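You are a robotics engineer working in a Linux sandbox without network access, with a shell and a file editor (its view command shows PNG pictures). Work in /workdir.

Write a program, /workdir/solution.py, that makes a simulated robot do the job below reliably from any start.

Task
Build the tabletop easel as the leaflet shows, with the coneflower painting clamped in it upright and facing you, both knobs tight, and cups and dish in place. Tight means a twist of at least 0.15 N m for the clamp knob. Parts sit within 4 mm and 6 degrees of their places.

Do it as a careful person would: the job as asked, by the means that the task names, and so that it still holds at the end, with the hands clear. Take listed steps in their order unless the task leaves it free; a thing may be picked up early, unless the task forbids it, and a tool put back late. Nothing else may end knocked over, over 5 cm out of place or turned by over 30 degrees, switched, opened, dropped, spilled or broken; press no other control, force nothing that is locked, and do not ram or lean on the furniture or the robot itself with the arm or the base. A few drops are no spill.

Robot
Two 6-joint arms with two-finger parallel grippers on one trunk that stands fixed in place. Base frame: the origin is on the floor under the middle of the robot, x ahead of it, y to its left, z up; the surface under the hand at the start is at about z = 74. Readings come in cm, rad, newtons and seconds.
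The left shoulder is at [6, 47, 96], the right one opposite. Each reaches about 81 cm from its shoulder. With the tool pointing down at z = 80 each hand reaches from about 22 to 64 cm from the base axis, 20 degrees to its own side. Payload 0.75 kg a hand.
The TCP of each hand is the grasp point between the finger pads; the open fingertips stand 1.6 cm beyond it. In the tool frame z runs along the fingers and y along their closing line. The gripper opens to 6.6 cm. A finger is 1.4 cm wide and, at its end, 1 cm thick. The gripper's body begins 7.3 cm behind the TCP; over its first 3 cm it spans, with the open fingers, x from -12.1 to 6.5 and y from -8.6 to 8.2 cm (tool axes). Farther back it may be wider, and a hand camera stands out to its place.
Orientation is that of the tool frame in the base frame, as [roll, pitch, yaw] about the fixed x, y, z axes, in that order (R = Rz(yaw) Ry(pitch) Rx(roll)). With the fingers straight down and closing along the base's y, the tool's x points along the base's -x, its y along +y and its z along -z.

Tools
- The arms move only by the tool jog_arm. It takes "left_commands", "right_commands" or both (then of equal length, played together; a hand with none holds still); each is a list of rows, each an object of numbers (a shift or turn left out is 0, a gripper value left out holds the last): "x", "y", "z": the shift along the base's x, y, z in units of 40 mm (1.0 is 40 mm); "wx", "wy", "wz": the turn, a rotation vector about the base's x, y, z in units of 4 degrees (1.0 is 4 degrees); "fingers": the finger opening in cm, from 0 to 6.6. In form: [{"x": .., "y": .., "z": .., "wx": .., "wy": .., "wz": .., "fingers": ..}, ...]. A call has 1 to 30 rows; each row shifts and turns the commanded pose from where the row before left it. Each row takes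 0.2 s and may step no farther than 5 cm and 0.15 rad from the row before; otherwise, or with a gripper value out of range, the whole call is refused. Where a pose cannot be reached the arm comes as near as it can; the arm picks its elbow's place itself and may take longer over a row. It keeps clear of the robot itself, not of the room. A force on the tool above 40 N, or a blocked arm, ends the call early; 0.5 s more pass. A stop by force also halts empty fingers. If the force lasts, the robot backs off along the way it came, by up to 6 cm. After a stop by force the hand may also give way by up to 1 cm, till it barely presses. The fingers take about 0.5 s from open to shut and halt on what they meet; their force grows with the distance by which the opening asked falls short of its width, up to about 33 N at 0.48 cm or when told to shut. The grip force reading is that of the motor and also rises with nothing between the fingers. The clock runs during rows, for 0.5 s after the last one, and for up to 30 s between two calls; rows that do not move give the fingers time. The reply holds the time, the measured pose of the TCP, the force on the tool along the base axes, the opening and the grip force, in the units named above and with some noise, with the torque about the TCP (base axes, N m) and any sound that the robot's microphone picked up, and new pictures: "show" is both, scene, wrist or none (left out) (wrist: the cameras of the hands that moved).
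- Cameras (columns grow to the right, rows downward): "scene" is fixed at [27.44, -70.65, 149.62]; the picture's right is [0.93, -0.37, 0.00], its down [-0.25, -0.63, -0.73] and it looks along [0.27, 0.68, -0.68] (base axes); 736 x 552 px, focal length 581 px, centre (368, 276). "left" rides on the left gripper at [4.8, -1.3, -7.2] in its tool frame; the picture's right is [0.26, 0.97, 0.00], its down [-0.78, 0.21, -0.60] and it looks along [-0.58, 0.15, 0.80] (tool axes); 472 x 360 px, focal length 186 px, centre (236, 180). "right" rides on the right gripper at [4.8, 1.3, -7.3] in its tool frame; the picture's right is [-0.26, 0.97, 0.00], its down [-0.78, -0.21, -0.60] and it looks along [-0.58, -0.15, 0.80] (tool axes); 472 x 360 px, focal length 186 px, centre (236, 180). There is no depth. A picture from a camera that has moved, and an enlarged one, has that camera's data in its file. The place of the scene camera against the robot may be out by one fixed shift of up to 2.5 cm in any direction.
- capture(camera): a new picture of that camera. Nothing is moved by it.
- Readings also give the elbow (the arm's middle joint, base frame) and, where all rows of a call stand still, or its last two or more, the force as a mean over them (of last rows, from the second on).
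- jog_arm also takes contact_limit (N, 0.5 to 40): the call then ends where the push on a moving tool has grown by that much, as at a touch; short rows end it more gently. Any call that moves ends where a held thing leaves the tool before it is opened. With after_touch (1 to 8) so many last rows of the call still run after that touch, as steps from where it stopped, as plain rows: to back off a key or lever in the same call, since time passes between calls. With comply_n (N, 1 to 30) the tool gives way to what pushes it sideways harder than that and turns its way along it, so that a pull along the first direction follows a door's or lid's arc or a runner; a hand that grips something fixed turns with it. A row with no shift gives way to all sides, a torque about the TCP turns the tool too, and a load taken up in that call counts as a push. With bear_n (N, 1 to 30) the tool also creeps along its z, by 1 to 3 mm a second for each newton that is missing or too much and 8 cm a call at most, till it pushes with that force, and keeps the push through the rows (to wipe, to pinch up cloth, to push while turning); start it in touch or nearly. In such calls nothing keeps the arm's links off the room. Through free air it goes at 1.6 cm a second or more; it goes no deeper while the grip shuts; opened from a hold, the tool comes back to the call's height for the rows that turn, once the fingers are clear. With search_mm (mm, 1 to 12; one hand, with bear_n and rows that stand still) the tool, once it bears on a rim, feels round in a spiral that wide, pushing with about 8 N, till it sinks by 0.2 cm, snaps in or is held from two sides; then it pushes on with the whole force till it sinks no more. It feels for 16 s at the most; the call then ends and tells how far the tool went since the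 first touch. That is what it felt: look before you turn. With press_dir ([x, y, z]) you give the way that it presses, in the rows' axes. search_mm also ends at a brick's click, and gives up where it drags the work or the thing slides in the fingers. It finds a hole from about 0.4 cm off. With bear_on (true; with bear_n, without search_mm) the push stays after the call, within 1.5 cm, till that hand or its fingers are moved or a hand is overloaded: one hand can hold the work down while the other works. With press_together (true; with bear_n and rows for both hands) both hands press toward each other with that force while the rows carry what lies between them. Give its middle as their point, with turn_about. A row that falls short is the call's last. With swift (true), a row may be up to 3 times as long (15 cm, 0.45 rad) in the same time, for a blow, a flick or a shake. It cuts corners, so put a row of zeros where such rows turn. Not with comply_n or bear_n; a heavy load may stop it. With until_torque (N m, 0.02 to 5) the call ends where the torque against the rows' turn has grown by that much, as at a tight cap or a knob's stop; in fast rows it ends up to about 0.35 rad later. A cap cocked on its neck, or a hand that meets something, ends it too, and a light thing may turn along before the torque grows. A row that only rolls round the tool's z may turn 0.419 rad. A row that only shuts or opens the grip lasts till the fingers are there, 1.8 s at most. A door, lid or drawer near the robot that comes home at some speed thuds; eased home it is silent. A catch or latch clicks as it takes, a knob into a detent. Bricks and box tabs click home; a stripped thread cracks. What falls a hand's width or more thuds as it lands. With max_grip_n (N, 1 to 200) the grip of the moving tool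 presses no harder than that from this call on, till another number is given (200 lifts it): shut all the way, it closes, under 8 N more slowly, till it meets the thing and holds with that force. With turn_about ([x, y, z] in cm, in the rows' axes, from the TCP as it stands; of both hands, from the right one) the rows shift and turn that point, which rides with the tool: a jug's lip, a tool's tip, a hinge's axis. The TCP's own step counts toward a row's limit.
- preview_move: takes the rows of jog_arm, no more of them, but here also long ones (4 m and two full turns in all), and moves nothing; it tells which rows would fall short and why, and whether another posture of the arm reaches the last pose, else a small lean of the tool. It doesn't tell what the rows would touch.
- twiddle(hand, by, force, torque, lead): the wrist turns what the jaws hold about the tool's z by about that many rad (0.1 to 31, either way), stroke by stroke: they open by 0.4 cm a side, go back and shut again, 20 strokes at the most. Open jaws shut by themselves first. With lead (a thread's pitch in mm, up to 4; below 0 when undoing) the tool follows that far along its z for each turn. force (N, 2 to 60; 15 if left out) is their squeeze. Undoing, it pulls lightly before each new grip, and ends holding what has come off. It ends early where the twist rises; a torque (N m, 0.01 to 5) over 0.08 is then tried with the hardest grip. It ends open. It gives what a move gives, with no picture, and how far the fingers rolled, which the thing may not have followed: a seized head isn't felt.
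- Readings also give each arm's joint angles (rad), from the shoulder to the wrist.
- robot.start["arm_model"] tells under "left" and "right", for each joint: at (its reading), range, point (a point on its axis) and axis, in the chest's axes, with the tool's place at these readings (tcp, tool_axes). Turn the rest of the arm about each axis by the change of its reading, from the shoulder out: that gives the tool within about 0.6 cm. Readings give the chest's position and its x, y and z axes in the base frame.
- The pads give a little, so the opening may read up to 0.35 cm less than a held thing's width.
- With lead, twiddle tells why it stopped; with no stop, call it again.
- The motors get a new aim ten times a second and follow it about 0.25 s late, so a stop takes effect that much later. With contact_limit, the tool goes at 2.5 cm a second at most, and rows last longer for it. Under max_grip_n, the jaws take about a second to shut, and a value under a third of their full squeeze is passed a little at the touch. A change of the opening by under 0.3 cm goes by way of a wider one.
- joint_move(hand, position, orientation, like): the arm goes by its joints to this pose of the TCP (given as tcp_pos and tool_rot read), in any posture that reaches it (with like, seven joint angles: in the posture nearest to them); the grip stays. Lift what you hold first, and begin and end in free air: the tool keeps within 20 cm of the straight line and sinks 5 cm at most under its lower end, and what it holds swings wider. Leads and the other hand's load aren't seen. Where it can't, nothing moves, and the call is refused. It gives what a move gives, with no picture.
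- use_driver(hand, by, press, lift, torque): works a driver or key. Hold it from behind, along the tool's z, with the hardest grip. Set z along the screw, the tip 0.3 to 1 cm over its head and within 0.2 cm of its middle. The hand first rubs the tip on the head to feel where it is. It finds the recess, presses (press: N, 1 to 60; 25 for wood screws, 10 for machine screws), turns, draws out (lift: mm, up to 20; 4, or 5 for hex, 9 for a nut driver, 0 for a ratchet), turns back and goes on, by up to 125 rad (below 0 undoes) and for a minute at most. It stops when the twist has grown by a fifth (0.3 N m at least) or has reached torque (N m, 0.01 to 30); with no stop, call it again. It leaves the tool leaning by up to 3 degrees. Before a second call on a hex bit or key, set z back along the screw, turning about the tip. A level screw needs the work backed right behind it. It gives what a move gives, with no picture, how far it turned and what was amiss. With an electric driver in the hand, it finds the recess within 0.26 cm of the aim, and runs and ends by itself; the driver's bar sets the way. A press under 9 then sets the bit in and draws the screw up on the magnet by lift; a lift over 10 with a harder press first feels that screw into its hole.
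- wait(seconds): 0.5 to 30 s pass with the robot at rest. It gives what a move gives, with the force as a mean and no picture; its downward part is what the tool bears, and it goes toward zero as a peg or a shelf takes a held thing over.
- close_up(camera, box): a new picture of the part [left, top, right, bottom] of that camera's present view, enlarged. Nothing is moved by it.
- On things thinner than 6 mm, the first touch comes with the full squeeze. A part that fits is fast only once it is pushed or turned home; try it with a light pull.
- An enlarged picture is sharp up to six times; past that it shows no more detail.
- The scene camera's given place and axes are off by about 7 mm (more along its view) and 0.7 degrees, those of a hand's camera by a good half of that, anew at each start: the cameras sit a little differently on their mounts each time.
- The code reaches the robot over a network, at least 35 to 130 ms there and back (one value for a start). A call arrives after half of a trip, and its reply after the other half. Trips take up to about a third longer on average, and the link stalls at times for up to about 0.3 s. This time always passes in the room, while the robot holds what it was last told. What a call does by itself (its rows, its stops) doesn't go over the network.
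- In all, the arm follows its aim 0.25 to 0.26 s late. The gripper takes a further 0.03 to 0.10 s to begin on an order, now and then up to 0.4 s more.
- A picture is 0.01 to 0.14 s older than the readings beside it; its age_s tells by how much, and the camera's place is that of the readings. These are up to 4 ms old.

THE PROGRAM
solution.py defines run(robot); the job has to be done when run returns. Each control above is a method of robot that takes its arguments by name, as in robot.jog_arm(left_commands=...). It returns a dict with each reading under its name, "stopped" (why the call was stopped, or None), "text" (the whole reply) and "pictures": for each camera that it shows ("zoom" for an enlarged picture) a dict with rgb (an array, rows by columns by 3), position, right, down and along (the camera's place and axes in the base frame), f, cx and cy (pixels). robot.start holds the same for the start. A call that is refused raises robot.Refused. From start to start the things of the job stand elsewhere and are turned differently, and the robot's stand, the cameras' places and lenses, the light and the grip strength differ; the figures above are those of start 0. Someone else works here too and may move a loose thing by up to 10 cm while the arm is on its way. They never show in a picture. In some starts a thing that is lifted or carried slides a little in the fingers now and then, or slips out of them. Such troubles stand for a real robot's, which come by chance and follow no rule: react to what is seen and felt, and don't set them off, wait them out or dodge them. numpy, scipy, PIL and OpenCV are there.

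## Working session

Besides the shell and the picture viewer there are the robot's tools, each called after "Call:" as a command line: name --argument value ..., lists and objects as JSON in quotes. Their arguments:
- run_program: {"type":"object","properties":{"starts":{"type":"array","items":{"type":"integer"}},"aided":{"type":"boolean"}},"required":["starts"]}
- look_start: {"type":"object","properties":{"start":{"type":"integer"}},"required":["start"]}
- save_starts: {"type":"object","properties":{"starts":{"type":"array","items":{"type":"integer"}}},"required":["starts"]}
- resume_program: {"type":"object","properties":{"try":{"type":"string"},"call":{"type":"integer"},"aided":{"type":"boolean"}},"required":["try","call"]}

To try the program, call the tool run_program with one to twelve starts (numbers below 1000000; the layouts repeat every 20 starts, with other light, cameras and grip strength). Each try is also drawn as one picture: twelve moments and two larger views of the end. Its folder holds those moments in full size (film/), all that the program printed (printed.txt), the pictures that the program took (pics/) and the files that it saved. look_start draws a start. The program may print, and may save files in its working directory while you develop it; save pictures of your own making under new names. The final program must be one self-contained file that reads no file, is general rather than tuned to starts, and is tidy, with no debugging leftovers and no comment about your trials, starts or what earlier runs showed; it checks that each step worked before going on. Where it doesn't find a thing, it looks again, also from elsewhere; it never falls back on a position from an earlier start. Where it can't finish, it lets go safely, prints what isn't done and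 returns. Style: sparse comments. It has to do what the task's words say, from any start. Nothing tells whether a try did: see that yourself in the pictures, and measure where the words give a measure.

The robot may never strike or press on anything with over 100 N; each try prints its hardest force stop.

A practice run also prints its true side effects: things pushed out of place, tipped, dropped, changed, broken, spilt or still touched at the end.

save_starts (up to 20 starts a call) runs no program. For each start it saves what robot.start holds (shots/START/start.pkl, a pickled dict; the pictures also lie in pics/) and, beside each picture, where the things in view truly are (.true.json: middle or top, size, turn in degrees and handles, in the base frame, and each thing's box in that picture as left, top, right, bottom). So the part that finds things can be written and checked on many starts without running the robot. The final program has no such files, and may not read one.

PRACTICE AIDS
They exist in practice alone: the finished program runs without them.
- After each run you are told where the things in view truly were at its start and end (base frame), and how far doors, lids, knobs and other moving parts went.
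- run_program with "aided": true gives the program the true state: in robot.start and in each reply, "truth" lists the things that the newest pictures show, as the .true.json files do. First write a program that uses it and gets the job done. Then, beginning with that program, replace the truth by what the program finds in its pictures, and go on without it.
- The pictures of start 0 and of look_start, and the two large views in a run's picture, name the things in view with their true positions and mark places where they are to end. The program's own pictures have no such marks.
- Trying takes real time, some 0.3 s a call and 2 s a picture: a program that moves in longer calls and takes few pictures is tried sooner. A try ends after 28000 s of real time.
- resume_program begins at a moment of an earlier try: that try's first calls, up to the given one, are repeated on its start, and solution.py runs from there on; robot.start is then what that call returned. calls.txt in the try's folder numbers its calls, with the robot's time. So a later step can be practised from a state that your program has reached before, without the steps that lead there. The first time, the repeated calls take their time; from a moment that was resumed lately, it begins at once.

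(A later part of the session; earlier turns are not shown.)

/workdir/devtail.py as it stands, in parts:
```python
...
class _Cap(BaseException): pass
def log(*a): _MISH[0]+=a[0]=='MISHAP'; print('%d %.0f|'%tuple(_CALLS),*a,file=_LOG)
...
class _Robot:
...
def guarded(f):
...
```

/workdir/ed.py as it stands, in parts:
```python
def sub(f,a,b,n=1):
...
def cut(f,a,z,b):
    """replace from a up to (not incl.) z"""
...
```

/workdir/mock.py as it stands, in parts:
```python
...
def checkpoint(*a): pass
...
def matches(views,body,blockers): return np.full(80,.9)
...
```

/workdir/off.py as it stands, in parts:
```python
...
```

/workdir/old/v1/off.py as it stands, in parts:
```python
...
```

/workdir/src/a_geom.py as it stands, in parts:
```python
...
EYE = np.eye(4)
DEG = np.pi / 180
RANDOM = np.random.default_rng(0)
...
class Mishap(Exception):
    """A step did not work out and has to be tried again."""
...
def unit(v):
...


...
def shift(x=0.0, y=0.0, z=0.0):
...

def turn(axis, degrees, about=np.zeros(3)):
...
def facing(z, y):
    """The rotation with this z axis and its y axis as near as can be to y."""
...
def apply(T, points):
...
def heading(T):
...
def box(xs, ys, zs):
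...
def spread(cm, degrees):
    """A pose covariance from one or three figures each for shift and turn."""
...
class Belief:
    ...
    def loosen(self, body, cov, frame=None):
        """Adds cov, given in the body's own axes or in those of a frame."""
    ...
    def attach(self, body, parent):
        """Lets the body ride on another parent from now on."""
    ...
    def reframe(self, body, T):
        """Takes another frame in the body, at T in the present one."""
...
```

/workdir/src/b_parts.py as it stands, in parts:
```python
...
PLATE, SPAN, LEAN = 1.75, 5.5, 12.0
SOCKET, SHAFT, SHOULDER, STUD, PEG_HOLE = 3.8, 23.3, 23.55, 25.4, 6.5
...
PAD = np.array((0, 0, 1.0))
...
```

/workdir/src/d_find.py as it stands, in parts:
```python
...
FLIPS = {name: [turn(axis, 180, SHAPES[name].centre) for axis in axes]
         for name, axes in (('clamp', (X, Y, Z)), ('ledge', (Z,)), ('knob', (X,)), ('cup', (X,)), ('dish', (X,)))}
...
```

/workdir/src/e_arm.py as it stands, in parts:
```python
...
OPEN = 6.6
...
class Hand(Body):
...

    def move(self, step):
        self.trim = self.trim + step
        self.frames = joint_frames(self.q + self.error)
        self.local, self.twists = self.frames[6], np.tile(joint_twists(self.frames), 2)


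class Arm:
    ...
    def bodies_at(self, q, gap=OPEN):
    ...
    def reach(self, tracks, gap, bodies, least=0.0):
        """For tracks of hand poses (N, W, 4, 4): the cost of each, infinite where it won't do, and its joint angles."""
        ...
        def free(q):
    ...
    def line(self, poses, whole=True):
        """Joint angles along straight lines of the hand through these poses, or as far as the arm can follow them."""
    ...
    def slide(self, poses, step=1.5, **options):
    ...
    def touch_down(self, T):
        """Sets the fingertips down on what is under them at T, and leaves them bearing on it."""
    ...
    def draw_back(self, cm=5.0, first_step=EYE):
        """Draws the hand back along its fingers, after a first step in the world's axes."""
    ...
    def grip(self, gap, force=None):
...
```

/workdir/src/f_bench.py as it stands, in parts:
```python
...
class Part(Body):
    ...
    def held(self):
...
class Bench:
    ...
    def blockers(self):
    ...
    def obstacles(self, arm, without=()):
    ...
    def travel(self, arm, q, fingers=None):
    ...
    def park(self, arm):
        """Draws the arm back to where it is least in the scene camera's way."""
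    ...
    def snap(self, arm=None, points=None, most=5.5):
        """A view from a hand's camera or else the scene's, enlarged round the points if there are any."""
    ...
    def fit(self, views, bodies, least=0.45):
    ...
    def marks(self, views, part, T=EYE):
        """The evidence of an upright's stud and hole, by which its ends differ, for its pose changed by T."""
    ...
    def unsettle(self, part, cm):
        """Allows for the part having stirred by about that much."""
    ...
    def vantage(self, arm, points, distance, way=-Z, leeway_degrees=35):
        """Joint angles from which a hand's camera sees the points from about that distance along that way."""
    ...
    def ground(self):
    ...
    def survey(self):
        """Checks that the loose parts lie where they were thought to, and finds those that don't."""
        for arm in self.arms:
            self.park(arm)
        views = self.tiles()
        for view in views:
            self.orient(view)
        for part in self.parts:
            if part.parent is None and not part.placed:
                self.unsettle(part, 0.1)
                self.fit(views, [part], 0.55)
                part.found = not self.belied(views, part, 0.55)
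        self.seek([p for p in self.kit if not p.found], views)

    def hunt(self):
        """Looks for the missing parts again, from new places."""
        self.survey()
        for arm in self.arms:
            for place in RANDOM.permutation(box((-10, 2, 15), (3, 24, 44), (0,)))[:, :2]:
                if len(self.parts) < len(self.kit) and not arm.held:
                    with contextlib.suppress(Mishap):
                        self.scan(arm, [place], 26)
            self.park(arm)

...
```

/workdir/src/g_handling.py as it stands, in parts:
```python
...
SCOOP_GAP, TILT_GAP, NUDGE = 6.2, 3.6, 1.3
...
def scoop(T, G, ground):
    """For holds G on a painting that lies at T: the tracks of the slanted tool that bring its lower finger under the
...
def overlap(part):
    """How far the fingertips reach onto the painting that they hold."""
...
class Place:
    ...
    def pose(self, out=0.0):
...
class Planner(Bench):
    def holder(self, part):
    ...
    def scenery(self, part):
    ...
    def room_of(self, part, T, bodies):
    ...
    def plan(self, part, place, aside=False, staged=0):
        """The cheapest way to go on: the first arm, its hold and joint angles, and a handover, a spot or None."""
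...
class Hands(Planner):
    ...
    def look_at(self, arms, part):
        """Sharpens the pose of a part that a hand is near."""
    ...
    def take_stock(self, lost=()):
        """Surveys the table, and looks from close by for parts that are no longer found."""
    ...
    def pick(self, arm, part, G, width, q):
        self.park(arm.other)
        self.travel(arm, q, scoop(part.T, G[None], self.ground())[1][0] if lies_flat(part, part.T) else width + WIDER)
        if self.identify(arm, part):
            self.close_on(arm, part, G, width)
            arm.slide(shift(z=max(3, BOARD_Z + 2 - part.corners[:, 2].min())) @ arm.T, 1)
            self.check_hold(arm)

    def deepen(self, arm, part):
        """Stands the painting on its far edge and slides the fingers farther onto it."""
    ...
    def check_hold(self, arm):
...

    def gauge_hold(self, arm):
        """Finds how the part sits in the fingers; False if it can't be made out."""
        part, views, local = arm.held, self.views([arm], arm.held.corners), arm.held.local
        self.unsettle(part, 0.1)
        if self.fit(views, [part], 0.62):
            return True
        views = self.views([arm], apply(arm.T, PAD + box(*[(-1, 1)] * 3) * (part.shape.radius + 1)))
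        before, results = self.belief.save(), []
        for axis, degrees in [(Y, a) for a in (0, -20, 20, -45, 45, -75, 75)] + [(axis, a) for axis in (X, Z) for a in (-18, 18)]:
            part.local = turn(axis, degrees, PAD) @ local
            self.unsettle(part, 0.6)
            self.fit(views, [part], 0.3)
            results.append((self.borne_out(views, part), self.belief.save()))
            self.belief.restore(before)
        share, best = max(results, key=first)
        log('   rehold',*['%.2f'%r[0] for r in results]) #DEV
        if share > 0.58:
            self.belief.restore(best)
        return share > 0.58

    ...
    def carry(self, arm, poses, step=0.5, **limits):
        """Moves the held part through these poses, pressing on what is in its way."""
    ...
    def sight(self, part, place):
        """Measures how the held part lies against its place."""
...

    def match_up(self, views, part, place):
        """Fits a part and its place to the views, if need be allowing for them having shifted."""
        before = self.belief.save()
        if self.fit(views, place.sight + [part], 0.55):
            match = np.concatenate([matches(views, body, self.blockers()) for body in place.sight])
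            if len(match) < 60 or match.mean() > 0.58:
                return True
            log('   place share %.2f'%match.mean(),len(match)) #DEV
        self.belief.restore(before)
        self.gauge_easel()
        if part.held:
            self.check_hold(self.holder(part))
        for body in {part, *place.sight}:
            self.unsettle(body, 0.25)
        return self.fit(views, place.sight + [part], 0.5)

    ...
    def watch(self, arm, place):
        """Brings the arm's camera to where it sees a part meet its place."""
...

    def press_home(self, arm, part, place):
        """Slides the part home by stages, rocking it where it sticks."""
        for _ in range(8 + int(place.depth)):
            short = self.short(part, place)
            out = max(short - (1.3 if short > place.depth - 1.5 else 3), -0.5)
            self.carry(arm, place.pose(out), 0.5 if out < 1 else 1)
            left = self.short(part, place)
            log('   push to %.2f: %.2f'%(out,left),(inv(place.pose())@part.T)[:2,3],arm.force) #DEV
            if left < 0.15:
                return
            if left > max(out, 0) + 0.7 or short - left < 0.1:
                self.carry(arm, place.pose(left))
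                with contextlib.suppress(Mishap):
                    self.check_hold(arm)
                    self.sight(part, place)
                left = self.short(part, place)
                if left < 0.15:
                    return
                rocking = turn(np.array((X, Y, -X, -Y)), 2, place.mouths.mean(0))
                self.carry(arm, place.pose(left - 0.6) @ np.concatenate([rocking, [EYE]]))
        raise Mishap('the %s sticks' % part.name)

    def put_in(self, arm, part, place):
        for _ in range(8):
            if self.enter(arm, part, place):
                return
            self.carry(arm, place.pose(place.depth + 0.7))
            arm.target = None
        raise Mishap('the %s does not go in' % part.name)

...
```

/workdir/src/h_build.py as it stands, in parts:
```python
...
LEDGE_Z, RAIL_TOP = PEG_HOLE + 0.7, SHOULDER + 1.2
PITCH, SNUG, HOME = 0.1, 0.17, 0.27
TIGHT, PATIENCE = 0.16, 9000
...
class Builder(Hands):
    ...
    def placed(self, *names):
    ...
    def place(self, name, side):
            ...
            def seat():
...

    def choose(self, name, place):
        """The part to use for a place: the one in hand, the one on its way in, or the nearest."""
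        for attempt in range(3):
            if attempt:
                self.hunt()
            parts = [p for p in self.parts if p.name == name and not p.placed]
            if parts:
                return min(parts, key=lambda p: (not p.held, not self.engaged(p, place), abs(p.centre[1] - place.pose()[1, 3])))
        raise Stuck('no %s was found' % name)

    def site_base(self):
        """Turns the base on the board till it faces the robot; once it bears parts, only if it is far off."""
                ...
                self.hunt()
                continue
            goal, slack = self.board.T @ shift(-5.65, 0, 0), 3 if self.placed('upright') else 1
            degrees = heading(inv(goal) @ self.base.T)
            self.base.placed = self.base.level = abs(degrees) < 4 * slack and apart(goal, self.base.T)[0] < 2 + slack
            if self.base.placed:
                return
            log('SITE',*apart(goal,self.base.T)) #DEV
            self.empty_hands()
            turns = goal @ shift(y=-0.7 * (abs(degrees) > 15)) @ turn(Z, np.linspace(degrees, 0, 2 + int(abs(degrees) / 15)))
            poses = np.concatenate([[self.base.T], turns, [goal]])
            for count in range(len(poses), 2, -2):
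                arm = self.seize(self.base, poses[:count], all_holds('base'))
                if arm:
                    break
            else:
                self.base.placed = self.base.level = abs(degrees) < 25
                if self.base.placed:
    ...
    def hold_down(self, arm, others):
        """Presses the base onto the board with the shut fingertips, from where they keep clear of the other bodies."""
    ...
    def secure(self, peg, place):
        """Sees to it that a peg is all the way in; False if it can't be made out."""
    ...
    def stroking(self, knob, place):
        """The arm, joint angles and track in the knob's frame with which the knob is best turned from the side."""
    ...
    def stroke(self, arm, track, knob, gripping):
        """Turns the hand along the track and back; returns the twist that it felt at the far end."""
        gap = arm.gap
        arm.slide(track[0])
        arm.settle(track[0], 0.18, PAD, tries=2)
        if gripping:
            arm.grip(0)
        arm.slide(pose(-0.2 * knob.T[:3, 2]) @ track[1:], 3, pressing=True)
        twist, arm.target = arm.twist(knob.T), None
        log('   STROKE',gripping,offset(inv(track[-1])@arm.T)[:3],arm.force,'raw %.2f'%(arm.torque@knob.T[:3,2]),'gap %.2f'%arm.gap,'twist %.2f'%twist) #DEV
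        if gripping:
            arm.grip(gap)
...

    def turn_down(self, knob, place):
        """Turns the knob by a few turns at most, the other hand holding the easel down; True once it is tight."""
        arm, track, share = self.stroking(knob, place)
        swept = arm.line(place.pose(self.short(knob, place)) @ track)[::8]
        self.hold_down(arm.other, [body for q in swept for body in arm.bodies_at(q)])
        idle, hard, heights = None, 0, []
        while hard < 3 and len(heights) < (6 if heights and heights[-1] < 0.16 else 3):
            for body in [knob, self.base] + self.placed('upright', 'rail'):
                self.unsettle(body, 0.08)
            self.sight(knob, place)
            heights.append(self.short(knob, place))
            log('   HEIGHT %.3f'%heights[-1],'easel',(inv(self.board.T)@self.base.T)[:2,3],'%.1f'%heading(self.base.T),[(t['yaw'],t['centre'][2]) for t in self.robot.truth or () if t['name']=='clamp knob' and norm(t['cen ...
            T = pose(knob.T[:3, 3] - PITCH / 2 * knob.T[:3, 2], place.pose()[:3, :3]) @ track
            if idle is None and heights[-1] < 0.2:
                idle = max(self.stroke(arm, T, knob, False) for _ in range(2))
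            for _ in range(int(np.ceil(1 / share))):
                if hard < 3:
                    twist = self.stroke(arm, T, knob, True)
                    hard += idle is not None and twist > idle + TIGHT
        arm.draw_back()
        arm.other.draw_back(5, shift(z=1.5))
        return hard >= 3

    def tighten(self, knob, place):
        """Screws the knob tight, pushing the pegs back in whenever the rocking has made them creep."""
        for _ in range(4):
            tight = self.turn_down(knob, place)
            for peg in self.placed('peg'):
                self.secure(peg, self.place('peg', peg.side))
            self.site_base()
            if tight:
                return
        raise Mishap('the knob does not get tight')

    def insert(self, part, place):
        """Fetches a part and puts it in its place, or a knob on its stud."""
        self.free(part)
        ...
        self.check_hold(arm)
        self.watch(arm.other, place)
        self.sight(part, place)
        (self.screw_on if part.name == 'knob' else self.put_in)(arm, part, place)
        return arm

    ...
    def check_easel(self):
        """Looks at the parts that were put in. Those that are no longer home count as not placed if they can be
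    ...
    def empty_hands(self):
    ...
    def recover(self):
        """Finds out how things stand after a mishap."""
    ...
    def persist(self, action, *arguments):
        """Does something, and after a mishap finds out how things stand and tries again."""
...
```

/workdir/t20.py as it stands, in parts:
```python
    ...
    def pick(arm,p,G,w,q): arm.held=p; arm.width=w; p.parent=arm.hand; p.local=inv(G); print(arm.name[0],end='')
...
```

```bash
cd /workdir; sed -n 30,56p src/b_parts.py; cat exp9.py; cat devtail.py; cat build.sh ed.py
```

```text
UPRIGHT = ([np.vstack([bar((-0.69, 0.69), (0, SHAFT), 0.99), bar((-0.48, 0.48), (SHOULDER,), 0.78)]),
            lathe([(0.285, SHOULDER), (0.285, STUD)], sides=12)],
           [apply(shift(z=PEG_HOLE) @ turn(Y, 90), lathe([(0.33, -0.7), (0.33, 0.7)], sides=16))])
MARKS = Shape(*UPRIGHT, step=0.05, keep=lambda P: (np.abs(P[:, 1]) < 0.4) & (P[:, 2] > 1) & (np.abs(P[:, 2] - SHOULDER) > 0.3))
SHAPES = {
    'board': Shape([box((-16.5, 16.5), (-42, 42), (TABLE_Z - BOARD_Z, 0))], step=0.4, blur=0.2),
    'rests': Shape(RESTS, [lathe([(0.33, 0.5), (0.33, 2.2)], 12.6, s * 3.5) for s in SIDES], blur=0.05),
    'leaflet': Shape([box((0, 0.3), (-21, 21), (0, 29.7))], step=0.5, blur=0.2),
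    'base': Shape([box((-9.65, 9.65), (-10.5, 10.5), (0, PLATE))] + [socket_block(s * SPAN) for s in SIDES],
                  [apply(FRAME @ shift(y=s * SPAN), bar((-0.72, 0.72), (0, SOCKET), 1.02)) for s in SIDES]
                  + [lathe([(2.19, PLATE - 0.7), (2.19, PLATE)], -6.365, s * 7.21) for s in SIDES]
                  + [bar((-8.65, -4.08), (PLATE - 0.7, PLATE), 3.39)]),
    'upright': Shape(*UPRIGHT, step=0.1),
    'peg': Shape([lathe([(0.62, 0), (0.7, 0.08), (0.7, 1.42), (0.62, 1.5)]),
                  lathe([(0.17, -2), (0.285, -1.82), (0.285, 0)], sides=16)], step=0.06),
    'ledge': Shape([bar((-3.6, 1.5), (0, 1.6)), bar((-3.6, -3.15), (1.6, 2.28)), bar((-1.9, -1.45), (1.6, 2.28))], slots()),
    'painting': Shape([bar((-0.2, 0.2), (0, 11), 8)]),
    'clamp': Shape([bar((-1.9, 1.5), (0, 1.6)), bar((-1.9, -1.45), (-0.7, 0))], slots()),
    'rail': Shape([bar((-1.2, 1.2), (0, 1.2), 7.5)], [lathe([(0.39, 0), (0.39, 1.2)], 0, s * SPAN, 16) for s in SIDES]),
    'knob': Shape([lathe([(1.25, 0.42), (1.34, 0.52), (1.34, 1.5), (1.25, 1.6)]), lathe([(0.75, 0), (0.75, 0.42)])],
                  [lathe([(0.32, 0), (0.32, 1.6)], sides=16)], step=0.1, blur=0.055, rough=True),
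    'cup': Shape([lathe([(1.9, 0), (2.1, 0.2), (2.1, 3.6)])], [lathe([(1.95, 0.3), (1.95, 3.6)])], blur=0.05),
    'dish': Shape([np.vstack([prism(octagon(2.2, 3.3, 0.3), (0.15, 1.62)), prism(octagon(2.07, 3.17, 0.26), (0, 1.75))])],
                  [box((-1.9, 1.9), (-3, 3), (0.3, 1.75))], blur=0.07,
                  keep=lambda P: (np.abs(P[:, :2]) > (2, 3.1)).any(1) ^ (P[:, 2] > 1.74)),
}

def pry(robot,n):
    b=Builder(robot); b.persist(b.get_bearings); checkpoint('seen'); p=b.kit[3]; pl=b.place('painting',0)
    def lift():
        b.free(p)
        for _ in range(5):
            if p.held: return
            arm,G,w,q,then=b.plan(p,pl); b.pick(arm,p,G,w,q)
    def lay():
        arm=b.holder(p); way=inv(p.local)[:3,2]*(0,1,1); e=np.sign(way)*(np.abs(way)==np.abs(way).max()); L=np.abs(e)@(0,16,11)
        ahead=-b.board.T[:3,1]; R=facing(ahead,-Z)@inv(facing(e,X)); best=None
        for x in (0,3,-3,6,-6):
            far=apply(b.board.T,(x,43.5,-1.1)); Tf=pose(far+.2*Z-ahead*L/2-R@p.shape.centre,R)
            Ts=shift(z=np.array((3,.3,.3)))@turn(np.cross(Z,ahead),np.array((55,55,33)),far)@Tf
            c,q=arm.reach((Ts@inv(p.local))[None],3,b.obstacles(arm),.1)
            c=c[0]+10*(b.room_of(p,Tf,[o for o in b.scenery(p) if o not in (b.table,b.board)])<.3)
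            if best is None or c<best[0]: best=c,q[0,0],Ts,Tf
        log('LAY',best[0]); b.travel(arm,best[1]); arm.slide(best[2][1:]@inv(p.local),1)
        b.belief.attach(p,None); arm.held=None; arm.grip(2); arm.draw_back(5); p.local=best[3]; b.park(arm); b.take_stock([p])
    VAR=[(78,1,78),(78,.5,78),(86,.6,78),(70,.6,78),(86,1.2,78),(78,.6,60),(90,.4,78)]
    def scoop_up(arm,part,G):
        if scoop(part.T, G[None], b.ground())[0][0,0,2,2]>-.9: return Hands.scoop_up(b,arm,part,G)
        s,pre,top=VAR[k]
        PRYING[:]=[(0,s,-.5,0),(0,s,pre,0),(4,s,pre,0),(16,s-2,pre,0),(33,s-10,pre,0),(50,56,pre,0),(66,41,pre,0),(78,24,1,0),(72,45,2,0)]
        arm.slide(scoop(part.T, G[None], b.ground())[0][0, 0] @ shift(z=-2.6), 2)
        b.look_at([arm], part)
        (track,), (gap,), (under,) = scoop(part.T, G[None], b.ground())
        arm.settle(shift(z=.5)@track[0],.15,PAD); arm.settle(shift(z=.03)@track[0],.07,PAD)
        log('VARIANT',s,pre,(arm.T-track[0])[:3,3],arm.force)
        pts=np.vstack([part.corners,part.corners+9*Z])
        for j in range(1,9):
            arm.slide(shift(z=-.05*(j==1))@track[j],0.6,pressing=True); b.peep(arm,track[j])
            if j in (1,3,6,8): b.snap(None,pts)
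        arm.grip(0); log('pry gap',arm.gap)
        if arm.gap>.1: arm.slide(track[5]@shift(y=-np.sign(track[5][2,1])*1.6),1); arm.slide(track[4]@shift(y=-np.sign(track[5][2,1])*1.6),1)
        arm.grip(2.5); arm.draw_back(6,shift(z=.5))
        raise KeyError
    b.persist(lift); log('LIFTED'); lay()
    b.scoop_up=scoop_up; keep=PRYING.copy()
    for k in range(7):
        try:
            PRYING[:]=keep
            log('TRIAL',k,'at',apply(inv(b.board.T),p.centre),'up',p.T[2,:3])
            if not p.found: b.hunt()
            lift(); lay()
        except KeyError:
            b.take_stock([p])
        except Mishap as e:
            log('MISHAP',e); b.recover()
_run=run
def run(robot):
    n=int(_os.getcwd().split('start')[-1])
    guarded(lambda:pry(_Robot(robot),n) if n in PRY_ else _run(_Robot(robot)))


# ======== dev tail
import pickle as _pk, time as _time, glob as _glob, os as _os
_LOG=sys.stdout if globals().get('OFFLINE') else open('log.txt','w',buffering=1); _CALLS=[0,0.0]; _BENCH=[None]; _PIC={}
_MOV=sys.stdout if globals().get('OFFLINE') else open('moves.txt','w',buffering=1)
np.set_printoptions(precision=2,suppress=True,linewidth=200)
LIMIT_=3600; WALL_=6000; MISH_=8; _T0=_time.time(); _MISH=[0]
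class _Cap(BaseException): pass
def log(*a): _MISH[0]+=a[0]=='MISHAP'; print('%d %.0f|'%tuple(_CALLS),*a,file=_LOG)
def _state(b):
    allb=list(b.belief.slots)+[b.board]
    def ref(x): return None if x is None else allb.index(x)
    return dict(P=b.belief.P.copy(),
        bodies=[dict(name=x.name,local=x.local,parent=ref(x.parent),q=getattr(x,'q',None),trim=getattr(x,'trim',None),extra={k:v for k,v in vars(x).items() if isinstance(v,(int,float,str,bool,np.floating,np.bool_,np.integer)) and k!='name'}) for x in allb],
        arms=[dict(aim=a.aim,home=a.home,gap=a.gap,held=ref(a.held),extra={k:v for k,v in vars(a).items() if k in('width','target','closing')}) for a in b.arms],call=_CALLS[0],
        extra={k:v for k,v in vars(b).items() if k in('done','stage')})
def _load(b,s):
    allb=list(b.belief.slots)+[b.board]
    for x,d in zip(allb,s['bodies']):
        x.local=d['local']; x.parent=None if d['parent'] is None else allb[d['parent']]; vars(x).update(d['extra'])
        if d['q'] is not None: x.q=d['q']; x.trim=d['trim']; x.move(np.zeros(12))
    if s['P'] is not None: b.belief.P=s['P'].copy()
    vars(b).update(s.get('extra',{}))
    for a,d in zip(b.arms,s['arms']):
        a.aim=d['aim']; a.home=d['home']; a.held=None if d['held'] is None else allb[d['held']]; vars(a).update(d['extra'])
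        T=a.root@joint_frames(a.q)[6]; a.read({a.name+'_tcp_pos':T[:3,3],a.name+'_tool_rot':Rotation.from_matrix(T[:3,:3]).as_euler('xyz'),a.name+'_joint angles':np.insert(a.q*a.signs,2,0),a.name+'_finger_gap':d['gap'],a.name+'_force':[0,0,0],a.name+'_wrist_torque':[0,0,0],'time_s':0})
    return allb
TN={'easel base':'base','easel upright':'upright','easel ledge':'ledge','stop peg':'peg','water cup':'cup','coneflower painting':'painting','top clamp':'clamp','head rail':'rail','porcelain dish':'dish','clamp knob':'knob'}
def versus(b,truth):
    tb=[t for t in truth if t['name']=='easel board']
    if not tb: return
    W=b.board.T@inv(shift(*tb[0]['centre'][:2],BOARD_Z)@turn(Z,tb[0]['yaw']+90))
    for p in b.kit:
        c=[(norm(apply(W,t['centre'])-p.centre),t) for t in truth if TN.get(t['name'])==p.name]
        if not p.found: log('VS',p.name,'MISSING')
        elif c: e,t=min(c,key=first); log('VS %-8s'%p.name,'err',p.centre-apply(W,t['centre']),'up',p.T[2,:3],'tilt',t['tilt'],'yaw %.0f %.0f'%(heading(p.T),t['yaw']+90),'BAD' if e>.35 else '')
def checkpoint(tag):
    _pk.dump(dict(_state(_BENCH[0]),pictures=_BENCH[0].robot.start['pictures']),open('ck_%s.pkl'%tag,'wb')); log('CHECKPOINT',tag,'cpu %.0f'%_time.process_time())
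class _Robot:
    def __init__(s,r): s.r=r; s.start=r.start; s.Refused=r.Refused; s.truth=r.start.get('truth'); s.n=0; _os.makedirs('d',exist_ok=True)
    def __getattr__(s,name):
        def call(**k):
            if _CALLS[1]>LIMIT_ or _time.time()-_T0>WALL_ or _MISH[0]>MISH_: raise _Cap()
            o=getattr(s.r,name)(**k); _CALLS[0]+=1; _CALLS[1]=o.get('time_s',_CALLS[1]); s.last=o
            if 'left_joint angles' in o and _BENCH[0]:
                print(_CALLS[0],name,*[(a.name[0],(np.delete(o[a.name+'_joint angles'],2)*a.signs).round(2).tolist(),a.aim.round(2).tolist(),o[a.name+'_force'],o[a.name+'_finger_gap']) for a in _BENCH[0].arms if a.name+'_commands' in k],o['text'][:300].split('time_s')[0].replace('\n',' '),file=_MOV)
            if o.get('truth'): s.truth=o['truth']
            if o.get('stopped'): log('STOP',o['stopped'][:200])
            t=o.get('text','')
            for w in ('sound','thud','click','crack'):
                if w in t: log('SOUND',[l for l in t.split('\n') if w in l][0][:150]); break
            for cam,p in (o.get('pictures') or {}).items():
                n=_CALLS[0]; p['call']=n; cv2.imwrite('d/%d.png'%n,np.asarray(p['rgb'])[...,::-1],[cv2.IMWRITE_PNG_COMPRESSION,1])
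                st=_state(_BENCH[0]); st['P']=st['P']
                _pk.dump(dict(meta={a:b for a,b in p.items() if a!='rgb'},cam=k.get('camera',cam),state=st,truth=o.get('truth')),open('d/%d.pkl'%n,'wb'))
            return o
        return call
_vi=View.__init__
def _vinit(s,p,*a,**k): _vi(s,p,*a,**k); s.call=p.get('call',0)
View.__init__=_vinit
_fit=fit
def fit(belief,views,bodies,blockers,least=0.45):
    T0=[b.T for b in bodies]; t=_time.process_time(); r=_fit(belief,views,bodies,blockers,least); b=bodies[-1]
    log('  fit',[v.call for v in views],'+'.join(x.name for x in bodies) if len(bodies)<4 else 'many','%.2f n%d'%r,'moved %.2f %.1f'%apart(T0[-1],b.T),'' if r[0]>=least else 'REJECT','%.2fs'%(_time.process_time()-t))
    if _BENCH[0] is not None and views and not globals().get('OFFLINE'):
        st=_state(_BENCH[0]); st['P']=None
        for v in views: _pk.dump(st,open('d/%d.after'%v.call,'wb'))
    return r
_bi=Bench.__init__
def _binit(s,r): _BENCH[0]=s; _bi(s,r)
Bench.__init__=_binit

def resumed(robot,ck,cls):
    s=_pk.load(open('/workdir/runs/'+ck+'.pkl','rb')); now=robot.start
    robot=_Robot(robot); st=_pk.load(open('/workdir/shots/%d/start.pkl'%(int(ck.split('start')[1].split('/')[0])%20),'rb'))
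    robot.start=dict(st,pictures=s.get('pictures',st['pictures'])); b=cls(robot); _load(b,s); _CALLS[0]=s['call']
    if 'left_tcp_pos' in now:
        for a in b.arms: a.read(now)
    return b
def guarded(f):
    import traceback
    try: f()
    except _Cap: log('CAPPED'); print('CAPPED')
    except Exception: log(traceback.format_exc()); print('EXC',traceback.format_exc()[-300:])
#!/bin/bash
# build.sh            -> final solution ; build.sh main.py [extra line] -> dev build
cd /workdir
if [ -z "$1" ]; then cat src/[a-x]_*.py | grep -v "#DEV" > solution.py; else
{ echo 'import os as _o; _o.environ["OMP_NUM_THREADS"]=_o.environ["OPENBLAS_NUM_THREADS"]="1"'; cat src/[a-x]_*.py devtail.py; echo "$2"; cat $1; } > solution.py; fi
python -m py_compile solution.py
def sub(f,a,b,n=1):
    f='/workdir/src/'+[x for x in __import__('os').listdir('/workdir/src') if x.startswith(f)][0]
    s=open(f).read(); assert s.count(a)>=1,(f,a); open(f,'w').write(s.replace(a,b) if n==0 else s.replace(a,b,n))
def cut(f,a,z,b):
    """replace from a up to (not incl.) z"""
    f='/workdir/src/'+[x for x in __import__('os').listdir('/workdir/src') if x.startswith(f)][0]
    s=open(f).read(); i=s.index(a); j=len(s) if z is None else s.index(z,i+1); open(f,'w').write(s[:i]+b+s[j:])
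```

```bash
cd /workdir; for r in runs/028_* runs/029_*; do echo $r $(grep -a "REVIEW peg\|POKE\|STEP knob" $r/log.txt | sed 's/.*REVIEW peg \[ *[^ ]* *[^ ]* *\([^ ]*\).*/\1/; s/.*POKE.*/POKE/; s/.*STEP knob.*/|/' | tr '\n' ' '); done; grep -n "FLIPS\|^UPS\|^ROUND\|^TWOFOLD\|^KIT" -A2 src/d_find.py | head -30; rm -rf runs/029_*/d runs/029_*/pics runs/028_*/d runs/028_*/pics
```

```text
runs/028_start1 0.23 POKE 0.1
runs/028_start11 | 0.16 0.18 POKE 0.35 POKE 0.58 POKE 0.34 POKE 0.02 0.04 | 0.08 0.14 0.12 0.13
runs/028_start13 | 0.34 POKE 0.38 POKE 0.21 POKE 0.45 POKE 0.23 POKE 0.67 POKE 0.32 POKE 0.09 0.2 POKE 0.34 POKE 0.81 POKE 0.19 POKE 0.2 POKE 0.12 | 0.16 0.03 0.15 0.13 0.17 POKE 0.32 POKE 0.25 POKE 0.15 -0.05
runs/028_start14 | -0.03 0.19 POKE 0.22 POKE 0.44 POKE 0.24 POKE -0.01 0.15 | 0.13 0.17 POKE 0.48 POKE 0.41 POKE 0.2 POKE 0.12 0.14
runs/028_start19
runs/028_start39
runs/028_start4 0.22 POKE 0.11 | 0.2 POKE 0.47 POKE 0.57 POKE 0.67 POKE 0.1 0.13 0.18 POKE 0.36 POKE 0.1 | 0.14 0.2 POKE 0.14 0.16 0.13
runs/028_start7 | -0.02 0.08 0.06 0.06 | 0.09 0.1 0.11 0.09
runs/028_start8 | 0.81 POKE 0.65 POKE 0.62 POKE 0.65 POKE 0.24 POKE 0.48 POKE 0.43 POKE 0.46 POKE 0.18 POKE 0.3 POKE 0.46 POKE 0.44 POKE -0.02 0.21 POKE 0.28 POKE 0.16 | 0.15 0.01 0.09
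runs/028_start9 |
runs/029_start40 | -0.01 -0.01 -0.01 -0.03 | 0.01 -0.03 0.09 -0.03
runs/029_start41
runs/029_start42
runs/029_start43
runs/029_start49 0.21 POKE -0. | -0.05 -0. -0.03 0.01 -0.01 -0.03 -0.05 -0.03 | -0.03 0.06 -0.03 -0.05
runs/029_start50
runs/029_start52 | 0.02 0.04 0.05 0.07 | 0.03 0.08 -0.01 0.11
runs/029_start55 | | | | | | |
runs/029_start56 | -0.01 0.03 -0.02 0.04 | 0. 0.03 0.1 -0.01 0.01 0.01 0.03 0. |
runs/029_start59
15:UPS = {'base': [Z], 'upright': [-X, -X, Y], 'painting': [-X], 'ledge': [Z, Z, Z, -Z, X, -X],
16-       'clamp': [Z, Z, Z, -Z, X, -X], 'rail': [Z, Z, X], 'dish': [Z, Z, Z, -Z], 'cup': [Z, Z, Z, X, -Z],
17-       'knob': [Z, -Z, X], 'peg': [Z, Z, -Z, X, X]}
18:FLIPS = {name: [turn(axis, 180, SHAPES[name].centre) for axis in axes]
19-         for name, axes in (('clamp', (X, Y, Z)), ('ledge', (Z,)), ('knob', (X,)), ('cup', (X,)), ('dish', (X,)))}
20:FLIPS['upright'] = [turn(Y, 180, Z * SHAFT / 2) @ turn(Z, 180), turn(Z, 90)]
21:KIT = ['base', 'upright', 'upright', 'painting', 'clamp', 'ledge', 'rail', 'dish', 'cup', 'cup', 'knob', 'knob', 'peg', 'peg']
22:ROUND, TWOFOLD = ('cup', 'knob', 'peg'), ('rail', 'dish')
23-AROUND = np.float32(turn(Z, np.arange(0, 360, 15))[:, :3, 0])
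24-SIGHTS = unit(RANDOM.normal(size=(150, 3)))
```

```bash
cd /workdir; cat > t22.py <<'EOF'
from ed import *
# 1+2 gauge_hold
cut('g','    def gauge_hold(self, arm):','        views = self.views([arm], apply(arm.T, PAD + box',
'''    def gauge_hold(self, arm):
        """Finds how the part sits in the fingers; False if that is belied or turns out to be end for end."""
        part, local = arm.held, arm.held.local
        views = self.views(self.arms, apply(part.T, part.shape.P[::len(part.shape.P) // 60]))
        self.unsettle(part, 0.1)
        if self.fit(views, [part], 0.62):
            flipped = self.marks(views, part, FLIPS['upright'][0]) > max(self.marks(views, part), -5) + 15
            log('   marks %.0f %.0f'%(self.marks(views,part),self.marks(views,part,FLIPS['upright'][0]))) if part.name=='upright' else 0 #DEV
            if flipped:
                self.belief.reframe(part, FLIPS['upright'][0])
            return not flipped
        if len(matches(views, part, self.blockers())) < 20:
            return True
''')
sub('g',"        views = self.views([arm], apply(arm.T, PAD + box(*[(-1, 1)] * 3) * (part.shape.radius + 1)))",
"        views += self.views([arm], apply(arm.T, PAD + RANDOM.uniform(-1, 1, (60, 3)) * (part.shape.radius + 1)))")
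sub('h',"""        self.check_hold(arm)
        self.watch(arm.other, place)
""","""        self.watch(arm.other, place)
        self.check_hold(arm)
""")
# 3 press_home
cut('g','    def press_home(self','    def put_in(','''    def press_home(self, arm, part, place):
        """Slides the part home by stages, rocking it where it sticks."""
        enough = 0.15
        for _ in range(8 + int(place.depth)):
            short = self.short(part, place)
            out = max(short - (1.3 if short > place.depth - 1.5 else 3), -0.5)
            self.carry(arm, place.pose(out), 0.5 if out < 1 else 1)
            left = self.short(part, place)
            log('   push to %.2f: %.2f'%(out,left),(inv(place.pose())@part.T)[:2,3],arm.force) #DEV
            if left < enough:
                return
            if left > max(out, 0) + 0.7 or short - left < 0.1:
                self.carry(arm, place.pose(left))
                with contextlib.suppress(Mishap):
                    self.check_hold(arm)
                    self.sight(part, place)
                left = self.short(part, place)
                if left < enough:
                    return
                rocking = turn(np.array((X, Y, -X, -Y)), 2, place.mouths.mean(0))
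                self.carry(arm, place.pose(left - 0.6) @ np.concatenate([rocking, [EYE]]))
                enough = min(enough + 0.08 * (left < 0.6), 0.35)
        raise Mishap('the %s sticks' % part.name)

''')
sub('h','PITCH, SNUG, HOME = 0.1, 0.17, 0.27','PITCH, SNUG, HOME = 0.1, 0.17, 0.32')
# 4 tie
sub('a','''    def move(self, step):
        for body, slot''','''    def tie(self, body, other, frame, error, cm):
        """Takes in that the body, which seems off by error along the frame's x and y, is not off against the other."""
        rates = self.rates(body, other, frame)[:2]
        gain = self.P @ rates.T @ inv(rates @ self.P @ rates.T + cm ** 2 * np.eye(2))
        self.move(-gain @ error)
        self.P = self.P - gain @ rates @ self.P

    def move(self, step):
        for body, slot''')
sub('h','''    def choose(self, name, place):''','''    def match_up(self, views, part, place):
        """Keeps the uprights' studs in the holes of the rail while fitting."""
        for rail, upright in itertools.product(self.placed('rail'), self.placed('upright')):
            stud = apply(inv(rail.T) @ upright.T, Z * RAIL_TOP)
            hole = np.array((0, np.sign(stud[1]) * SPAN, 1.2))
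            if norm((stud - hole)[:2]) > 0.13:
                log('   tie',upright.side,stud-hole) #DEV
                self.belief.loosen(upright, spread(0, (0.6, 0.6, 0)), upright.T @ pose(Z * SOCKET / 2))
                self.belief.tie(upright, rail, rail.T @ pose(hole), (stud - hole)[:2], 0.07)
        return super().match_up(views, part, place)

    def choose(self, name, place):''')
# 5 knob
cut('h','    def turn_down(self','    def insert(self','''    def turn_down(self, knob, place):
        """Turns the knob, the other hand holding the easel down, till the twist is high or it sinks no more on its seat."""
        arm, track, share = self.stroking(knob, place)
        swept = arm.line(place.pose(self.short(knob, place)) @ track)[::8]
        self.hold_down(arm.other, [body for q in swept for body in arm.bodies_at(q)])
        idle, hard, heights, stalled = None, 0, [], False
        while hard < 3 and not stalled and len(heights) < 12:
            for body in [knob, self.base] + self.placed('upright', 'rail'):
                self.unsettle(body, 0.08)
            self.sight(knob, place)
            heights.append(self.short(knob, place))
            log('   HEIGHT %.3f'%heights[-1],'easel',(inv(self.board.T)@self.base.T)[:2,3],'%.1f'%heading(self.base.T),[(t['yaw'],t['centre'][2]) for t in self.robot.truth or () if t['name']=='clamp knob' and norm(t['centre']-knob.centre)<6]) #DEV
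            T = pose(knob.T[:3, 3] - PITCH / 2 * knob.T[:3, 2], place.pose()[:3, :3]) @ track
            if idle is None and heights[-1] < 0.2:
                idle = max(self.stroke(arm, T, knob, False) for _ in range(2))
            for _ in range(int(np.ceil(1 / share))):
                if hard < 3:
                    twist = self.stroke(arm, T, knob, True)
                    hard += idle is not None and twist > idle + TIGHT
            stalled = len(heights) > 2 + (heights[-1] > 0.14) and heights[-3] - heights[-1] < 0.7 * PITCH
        arm.draw_back()
        arm.other.draw_back(5, shift(z=1.5))
        return hard >= 3 or stalled and heights[-1] < 0.2

    def tighten(self, knob, place):
        """Screws the knob tight, and pushes the pegs back in if the rocking has made them creep."""
        for _ in range(3):
            tight = self.turn_down(knob, place)
            for peg in self.placed('peg'):
                self.secure(peg, self.place('peg', peg.side))
            self.site_base()
            if tight:
                return
        raise Mishap('the knob does not get tight')

''')
sub('h','''        if gripping:
            arm.grip(0)
        arm.slide(pose(-0.2''','''        if gripping:
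            arm.grip(0)
            if arm.gap < 1.8:
                arm.grip(gap)
                raise Mishap('the knob was not gripped')
        arm.slide(pose(-0.2''')
# 6
sub('h','''            self.empty_hands()
            self.check_easel()''','''            with contextlib.suppress(Mishap):
                self.empty_hands()
            self.check_easel()''')
sub('h','''        for arm in self.arms:
            way = unit(points.mean(0) - arm.shoulder.T[:3, 3] * (1, 0.4, 1))
            self.travel(arm, self.vantage(arm, points, 26, way), OPEN)
''','''        for arm in self.arms:
            if not arm.held:
                way = unit(points.mean(0) - arm.shoulder.T[:3, 3] * (1, 0.4, 1))
                self.travel(arm, self.vantage(arm, points, 26, way), OPEN)
''')
EOF
python t22.py; for r in runs/028_* runs/029_*; do echo $r $(grep -a "HEIGHT\|STEP knob" $r/log.txt | sed 's/.*HEIGHT \([^ ]*\).*/\1/; s/.*STEP knob.*/|/' | tr '\n' ' '); done
```

```text
runs/028_start1
runs/028_start11 | 0.649 0.529 0.398 0.313 0.204 0.138 0.044 | 0.638 0.573 0.443 0.325 0.226 0.115 0.009 -0.018
runs/028_start13 | 0.547 0.484 0.402 0.287 0.196 0.112 0.004 -0.002 -0.012 | 0.624 0.568 0.488 0.370 0.290 0.172 0.035 0.067 0.088
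runs/028_start14 | 0.555 0.422 0.331 0.278 0.182 0.105 -0.015 | 0.582 0.498 0.391 0.287 0.190 0.090 -0.028
runs/028_start19
runs/028_start39
runs/028_start4 | 0.595 0.506 0.399 0.290 0.181 0.077 -0.001 | 0.604 0.502 0.402 0.266 0.159 0.057 -0.035 -0.041
runs/028_start7 | 0.633 0.557 0.448 0.323 0.203 0.097 0.024 0.033 | 0.563 0.484 0.374 0.279 0.196 0.081 0.020
runs/028_start8 | 0.578 0.486 0.419 0.281 0.179 0.099 -0.008 -0.012 0.012 -0.014 | 0.541 0.434 0.341 0.269 0.167 0.066 -0.022
runs/028_start9 |
runs/029_start40 | 0.601 0.496 0.396 0.298 0.172 0.078 -0.024 | 0.562 0.493 0.390 0.287 0.189 0.078 -0.014 -0.023
runs/029_start41
runs/029_start42
runs/029_start43
runs/029_start49 | 0.677 0.531 0.423 0.357 0.224 0.123 0.053 0.043 0.028 0.035 0.021 0.029 0.035 0.033 0.056 0.055 0.041 0.042 0.052 0.055 0.057 | 0.021 0.012 0.014 0.031 0.043 0.045 0.049 0.044 0.054 0.060 0.079 0.090 0.044
runs/029_start50
runs/029_start52 | 0.565 0.477 0.382 0.275 0.177 0.076 -0.006 -0.010 | 0.598 0.528 0.440 0.326 0.221 0.153 0.067
runs/029_start55 | | | | | | |
runs/029_start56 | 0.557 0.457 0.359 0.256 0.162 0.077 -0.011 -0.015 -0.021 | 0.580 0.496 0.410 0.310 0.192 0.082 -0.026 -0.045 -0.054 -0.007 -0.006 -0.009 -0.009 -0.013 -0.021 -0.004 -0.015 -0.016 -0.022 -0.023 -0.025 | -0.003 -0.008
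runs/029_start59
```

```bash
cd /workdir; cat > t22.py <<'EOF'
from ed import *
sub('h',"        while hard < 3 and not stalled and len(heights) < 12:\n","        while hard < 3 and len(heights) < 12:\n")
sub('h',"            stalled = len(heights) > 2 + (heights[-1] > 0.14) and heights[-3] - heights[-1] < 0.7 * PITCH\n","")
sub('h',"            T = pose(knob.T[:3, 3] - PITCH / 2","""            stalled = len(heights) > 2 + (heights[-1] > 0.14) and heights[-3] - heights[-1] < 0.7 * PITCH
            if stalled:
                break
            T = pose(knob.T[:3, 3] - PITCH / 2""")
EOF
python t22.py
cat > exp10.py <<'EOF'

def paint(robot,n):
    b=Builder(robot); b.persist(b.get_bearings); checkpoint('seen'); p=b.kit[3]; pl=b.place('painting',0)
    def lift():
        b.free(p)
        for _ in range(5):
            if p.held: return
            arm,G,w,q,then=b.plan(p,pl); b.pick(arm,p,G,w,q)
    def lay():
        arm=b.holder(p); way=inv(p.local)[:3,2]*(0,1,1); e=np.sign(way)*(np.abs(way)==np.abs(way).max()); L=np.abs(e)@(0,16,11)
        ahead=-b.board.T[:3,1]; R=facing(ahead,-Z)@inv(facing(e,X)); best=None
        for x in (0,3,-3,6,-6,9):
            far=apply(b.board.T,(x,44.5-L,0)); Tf=pose(far+.2*Z-ahead*L/2-R@p.shape.centre,R)
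            Ts=shift(z=np.array((3,.3,.2)))@turn(np.cross(Z,ahead),np.array((50,50,20)),far)@Tf
            c,q=arm.reach((Ts@inv(p.local))[None],2,b.obstacles(arm),.1)
            c=c[0]+10*(b.room_of(p,Tf,[o for o in b.scenery(p) if o not in (b.table,b.board)])<.3)
            if best is None or c<best[0]: best=c,q[0,0],Ts,Tf
        log('LAY',best[0])
        if not best[0]<10: raise _Cap()
        b.travel(arm,best[1]); arm.slide(best[2][1:]@inv(p.local),1)
        b.belief.attach(p,None); arm.held=None; arm.grip(2); arm.draw_back(4); p.local=best[3]; b.park(arm); b.take_stock([p])
    def peep(arm,tag):
        tip=apply(arm.T,(0,-np.sign(arm.T[2,1])*arm.gap/2,1.6)); b.snap(arm,tip+box(*[(-2,2)]*3))
        log('   PEEP',tag,'slant %.0f'%(np.arcsin(-arm.T[2,2])/DEG),'tip',apply(inv(b.board.T),tip),'gap %.2f'%arm.gap,arm.force)
    def scoop_up(arm,part,G):
        if scoop(part.T, G[None], b.ground())[1][0]!=TILT_GAP: return Hands.scoop_up(b,arm,part,G)
        arm.slide(scoop(part.T, G[None], b.ground())[0][0, 0] @ shift(z=-2.6), 2)
        b.look_at([arm], part)
        (track,), (gap,), (under,) = scoop(part.T, G[None], b.ground())
        v=(n//20+count[0])%3; count[0]+=1
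        log('VARIANT',v,'along',np.abs(G[1:3,2])@(16,11),'dir',track[0][:3,2],'at',apply(inv(b.board.T),part.centre))
        pts=np.vstack([part.corners,part.corners+9*Z])
        arm.touch_down(track[0])
        arm.slide(shift(z=-0.25) @ track[1], 0.4, pressing=True); peep(arm,'in')
        arm.slide(track[2:3 if v==2 else 4], 0.8, pressing=True); peep(arm,'raised')
        arm.grip(0.2 if v==0 else 0); peep(arm,'pinched')
        arm.slide(track[4:7], 1.2, pressing=True); peep(arm,'steep'); b.snap(None,pts)
        arm.grip(1.4)
        arm.slide(track[7], 0.6); peep(arm,'deep')
        return under
    b.scoop_up=scoop_up; count=[0]
    for k in range(12):
        try:
            log('TRIAL',k,'at',apply(inv(b.board.T),p.centre),'up',p.T[2,:3])
            if not p.found: b.hunt()
            lift(); log('LIFTED overlap %.2f'%overlap(p)); lay()
        except Mishap as e:
            log('MISHAP',e); b.recover()
_run=run
def run(robot):
    n=int(_os.getcwd().split('start')[-1])
    guarded(lambda:paint(_Robot(robot),n) if n%20 in PAINT_ else _run(_Robot(robot)))
EOF
cat t20.py; cat t37.py; cat mock.py
```

```text
exec(open("off.py").read())
def ck(run,tag='seen',cls=None):
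    s=pickle.load(open(f'runs/{run}/ck_{tag}.pkl','rb')); b=(cls or Builder)(Fake(int(run.split('start')[1])%20)); _load(b,s); return b
_log=log
def log(*a): pass
def why(b,p,pl):
    h=all_holds(p.name)
    return ' '.join('%s pick %d goal %d'%(a.name,np.isfinite(b.approaches(a,p,h)[0].min(1)).sum(),np.isfinite(b.deliveries(a,p,h,pl)[0].min(1)).sum()) for a in b.arms)
def virtual(b):
    def pick(arm,p,G,w,q): arm.held=p; arm.width=w; p.parent=arm.hand; p.local=inv(G); print(arm.name[0],end='')
    def down(arm,p,s): arm.held=None; p.parent=None; p.local=s.T; print('_'+p.name[:3],end=' ')
    def over(arm,p,G,w,*a): arm.held=None; print('>',end=''); pick(arm.other,p,G,w,0)
    def shove(p):
        o=min((b.nudges if p.name=="painting" else b.pushes)(p),key=first,default=[np.inf])
        if o[0]==np.inf: raise Mishap('no push for '+p.name)
        print('[push %s %.0f %s]'%(p.name,o[0],(o[-1]-p.T)[:2,3].round(0)),end=''); p.local=o[-1]
    b.pick,b.set_down,b.hand_over,b.shove,b.inspect=pick,down,over,shove,lambda p:0; b.gauge_easel=lambda:True; b.deepen=lambda a,p:0; b.take_stock=lambda *a:0
def play(b):
    t=time.time(); virtual(b); b.base.local=b.board.T@shift(-5.65,0,0); b.base.placed=True
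    try: b.make_room()
    except Mishap as e: print('\n  FAIL room',e)
    for name,side in ORDER:
        pl=b.place(name,side); p=b.choose(name,pl); print(' ',name[:3],end=':')
        try: b.free(p); b.fetch(p,pl)
        except Mishap as e: print('\n  FAIL',name,side,p.centre.round(1),'up',p.T[2,:3].round(2),why(b,p,pl),e)
        p.parent=None; p.local=pl.pose(); p.placed=True; b.arms[0].held=b.arms[1].held=None
    print(' %.0fs'%(time.time()-t))
if __name__=='__main__':
    for run in sys.argv[1:]:
        b=ck(run); print('==',run,b.board.T[:2,3],[p.name for p in b.kit if not p.found]); play(b)
exec(open("t20.py").read().split("if __name__")[0])
rng=np.random.default_rng(int(sys.argv[1]))
for run in sys.argv[2:]:
  for trial in range(4):
    b=ck(run); virtual(b); p=b.kit[3]; t=time.time()
    b.base.local=b.board.T@shift(-5.65,0,0); b.base.placed=True
    for name,side in ORDER[:5]:
        pl=b.place(name,side); q=b.choose(name,pl); q.parent=None; q.local=pl.pose(); q.placed=True; q.side=side
    T0=p.T
    for k in range(2000):
        d=rng.uniform(3,10); a=rng.uniform(0,6.28); c=p.shape.centre
        R=turn(Z,rng.normal()*10)[:3,:3]@swing(T0[:3,0]*np.sign(T0[2,0]),Z)@T0[:3,:3]
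        ctr=apply(T0,c)+d*np.array([np.cos(a),np.sin(a),0]); ctr[2]=b.table.T[2,3]-1.1+.2
        T=pose(ctr-R@c,R)
        if b.room_of(p,T,[o for o in b.scenery(p) if o is not b.table])>0.1: break
    else: print(run,'none'); break
    p.local=T; p.level=True
    print(run,apply(inv(b.board.T),p.centre),'yaw %.0f'%np.degrees(np.arctan2(T[1,1],T[0,1])),end='')
    try: b.free(p); print(' ease %.1f'%b.ease(p),apply(inv(b.board.T),p.centre),'%.0fs'%(time.time()-t))
    except Mishap as e: print(' FAIL',e,'%.0fs'%(time.time()-t))
# kinematic smoke test: perfect tracking, stubbed vision
exec(open("t20.py").read().split("if __name__")[0])
log=_log
def checkpoint(*a): pass
class Mock:
    class Refused(Exception): pass
    truth=None
    def __init__(s,b):
        s.b=b; s.start=b.robot.start; s.t=0; s.want=0; s.fail=None
        s.cmd={a.name:joint_frames(a.aim)[6] for a in b.arms}; s.q={a.name:a.q.copy() for a in b.arms}; s.gap={a.name:a.gap for a in b.arms}; s.tw=0
    def jog_arm(s,**k):
        out={'stopped':None,'text':''}; _CALLS[0]+=1
        for a in s.b.arms:
            rows=k.get(a.name+'_commands')
            if rows:
                assert len(rows)<=30
                for r in rows:
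                    assert np.all(np.isfinite(list(r.values())))
                    assert norm([r.get(c,0) for c in 'xyz'])*4<=5 and norm([r.get('w'+c,0) for c in 'xyz'])*4*DEG<=.15
                    s.t+=.2
                    if 'fingers' in r: s.gap[a.name]=r['fingers'] if r['fingers']>0 else (a.width-.1 if a.held else s.want)
                s.t+=.6
                if any(len(r)>1 for r in rows):
                    q=a.aim-sag(a.aim); s.q[a.name]=s.q[a.name]+np.sign(q-s.q[a.name])*np.maximum(np.abs(q-s.q[a.name])-PLAY,0)
            q=s.q[a.name]; T=a.root@joint_frames(q)[6]
            out.update({a.name+'_tcp_pos':T[:3,3],a.name+'_tool_rot':Rotation.from_matrix(T[:3,:3]).as_euler('xyz'),a.name+'_joint angles':np.insert(q*a.signs,2,0),a.name+'_finger_gap':s.gap[a.name],a.name+'_force':[0,0,0],a.name+'_wrist_torque':[0,0,0]})
        out['time_s']=_CALLS[1]=s.t
        return out
class V:
    def __init__(s,c): s.camera=c; s.call=0
def fit(belief,views,bodies,blockers,least=0.45): return 0.9,100
def matches(views,body,blockers): return np.full(80,.9)
def mock(run,tag='seen'):
    b=ck(run,tag); m=Mock(b); b.robot=m
    for a in b.arms: a.robot=m
    b.crop=lambda arm,*a:V(arm.camera if arm else b.camera)
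    def seek(parts,views,last=None):
        for p in parts: p.found=True
    b.seek=seek
    b.adopt=lambda p,poses,views:setattr(p,'found',True) or True
    co=b.close_on
    def close_on(arm,p,G,w):
        m.want=w-.1; co(arm,p,G,w); m.want=0
        if p.name=='painting' and arm.other.gap>1: p.local=shift(z=.3)@p.local
    b.close_on=close_on
    st=b.stroke
    def stroke(arm,track,knob,gripping):
        m.want=2.6; t=st(arm,track,knob,gripping); m.want=0
        s=min(b.short(knob,b.place('knob',sd)) for sd in SIDES)
        if gripping and s>0: knob.local=knob.local@shift(z=-min(s+1e-3,.034))
        return .6 if gripping and s<=0 else .2
    b.stroke=stroke
    pk=b.poke
    def poke(peg,place): pk(peg,place); peg.local=inv(b.base.T)@place.pose()
    b.poke=poke
    b.get_bearings=lambda:None
    return b
if __name__=='__main__':
    for run in sys.argv[1:]:
        b=mock(run); t=time.time(); print(b.build()); 
        for peg in b.placed('peg'): b.poke(peg,b.place('peg',peg.side))
        for p in b.kit[1:]: print(p.name,b.review(p,b.place(p.name,p.side)))
        b.recover(); b.hunt(); b.withdraw(); print('cpu',time.time()-t,'sim',b.robot.t)
```

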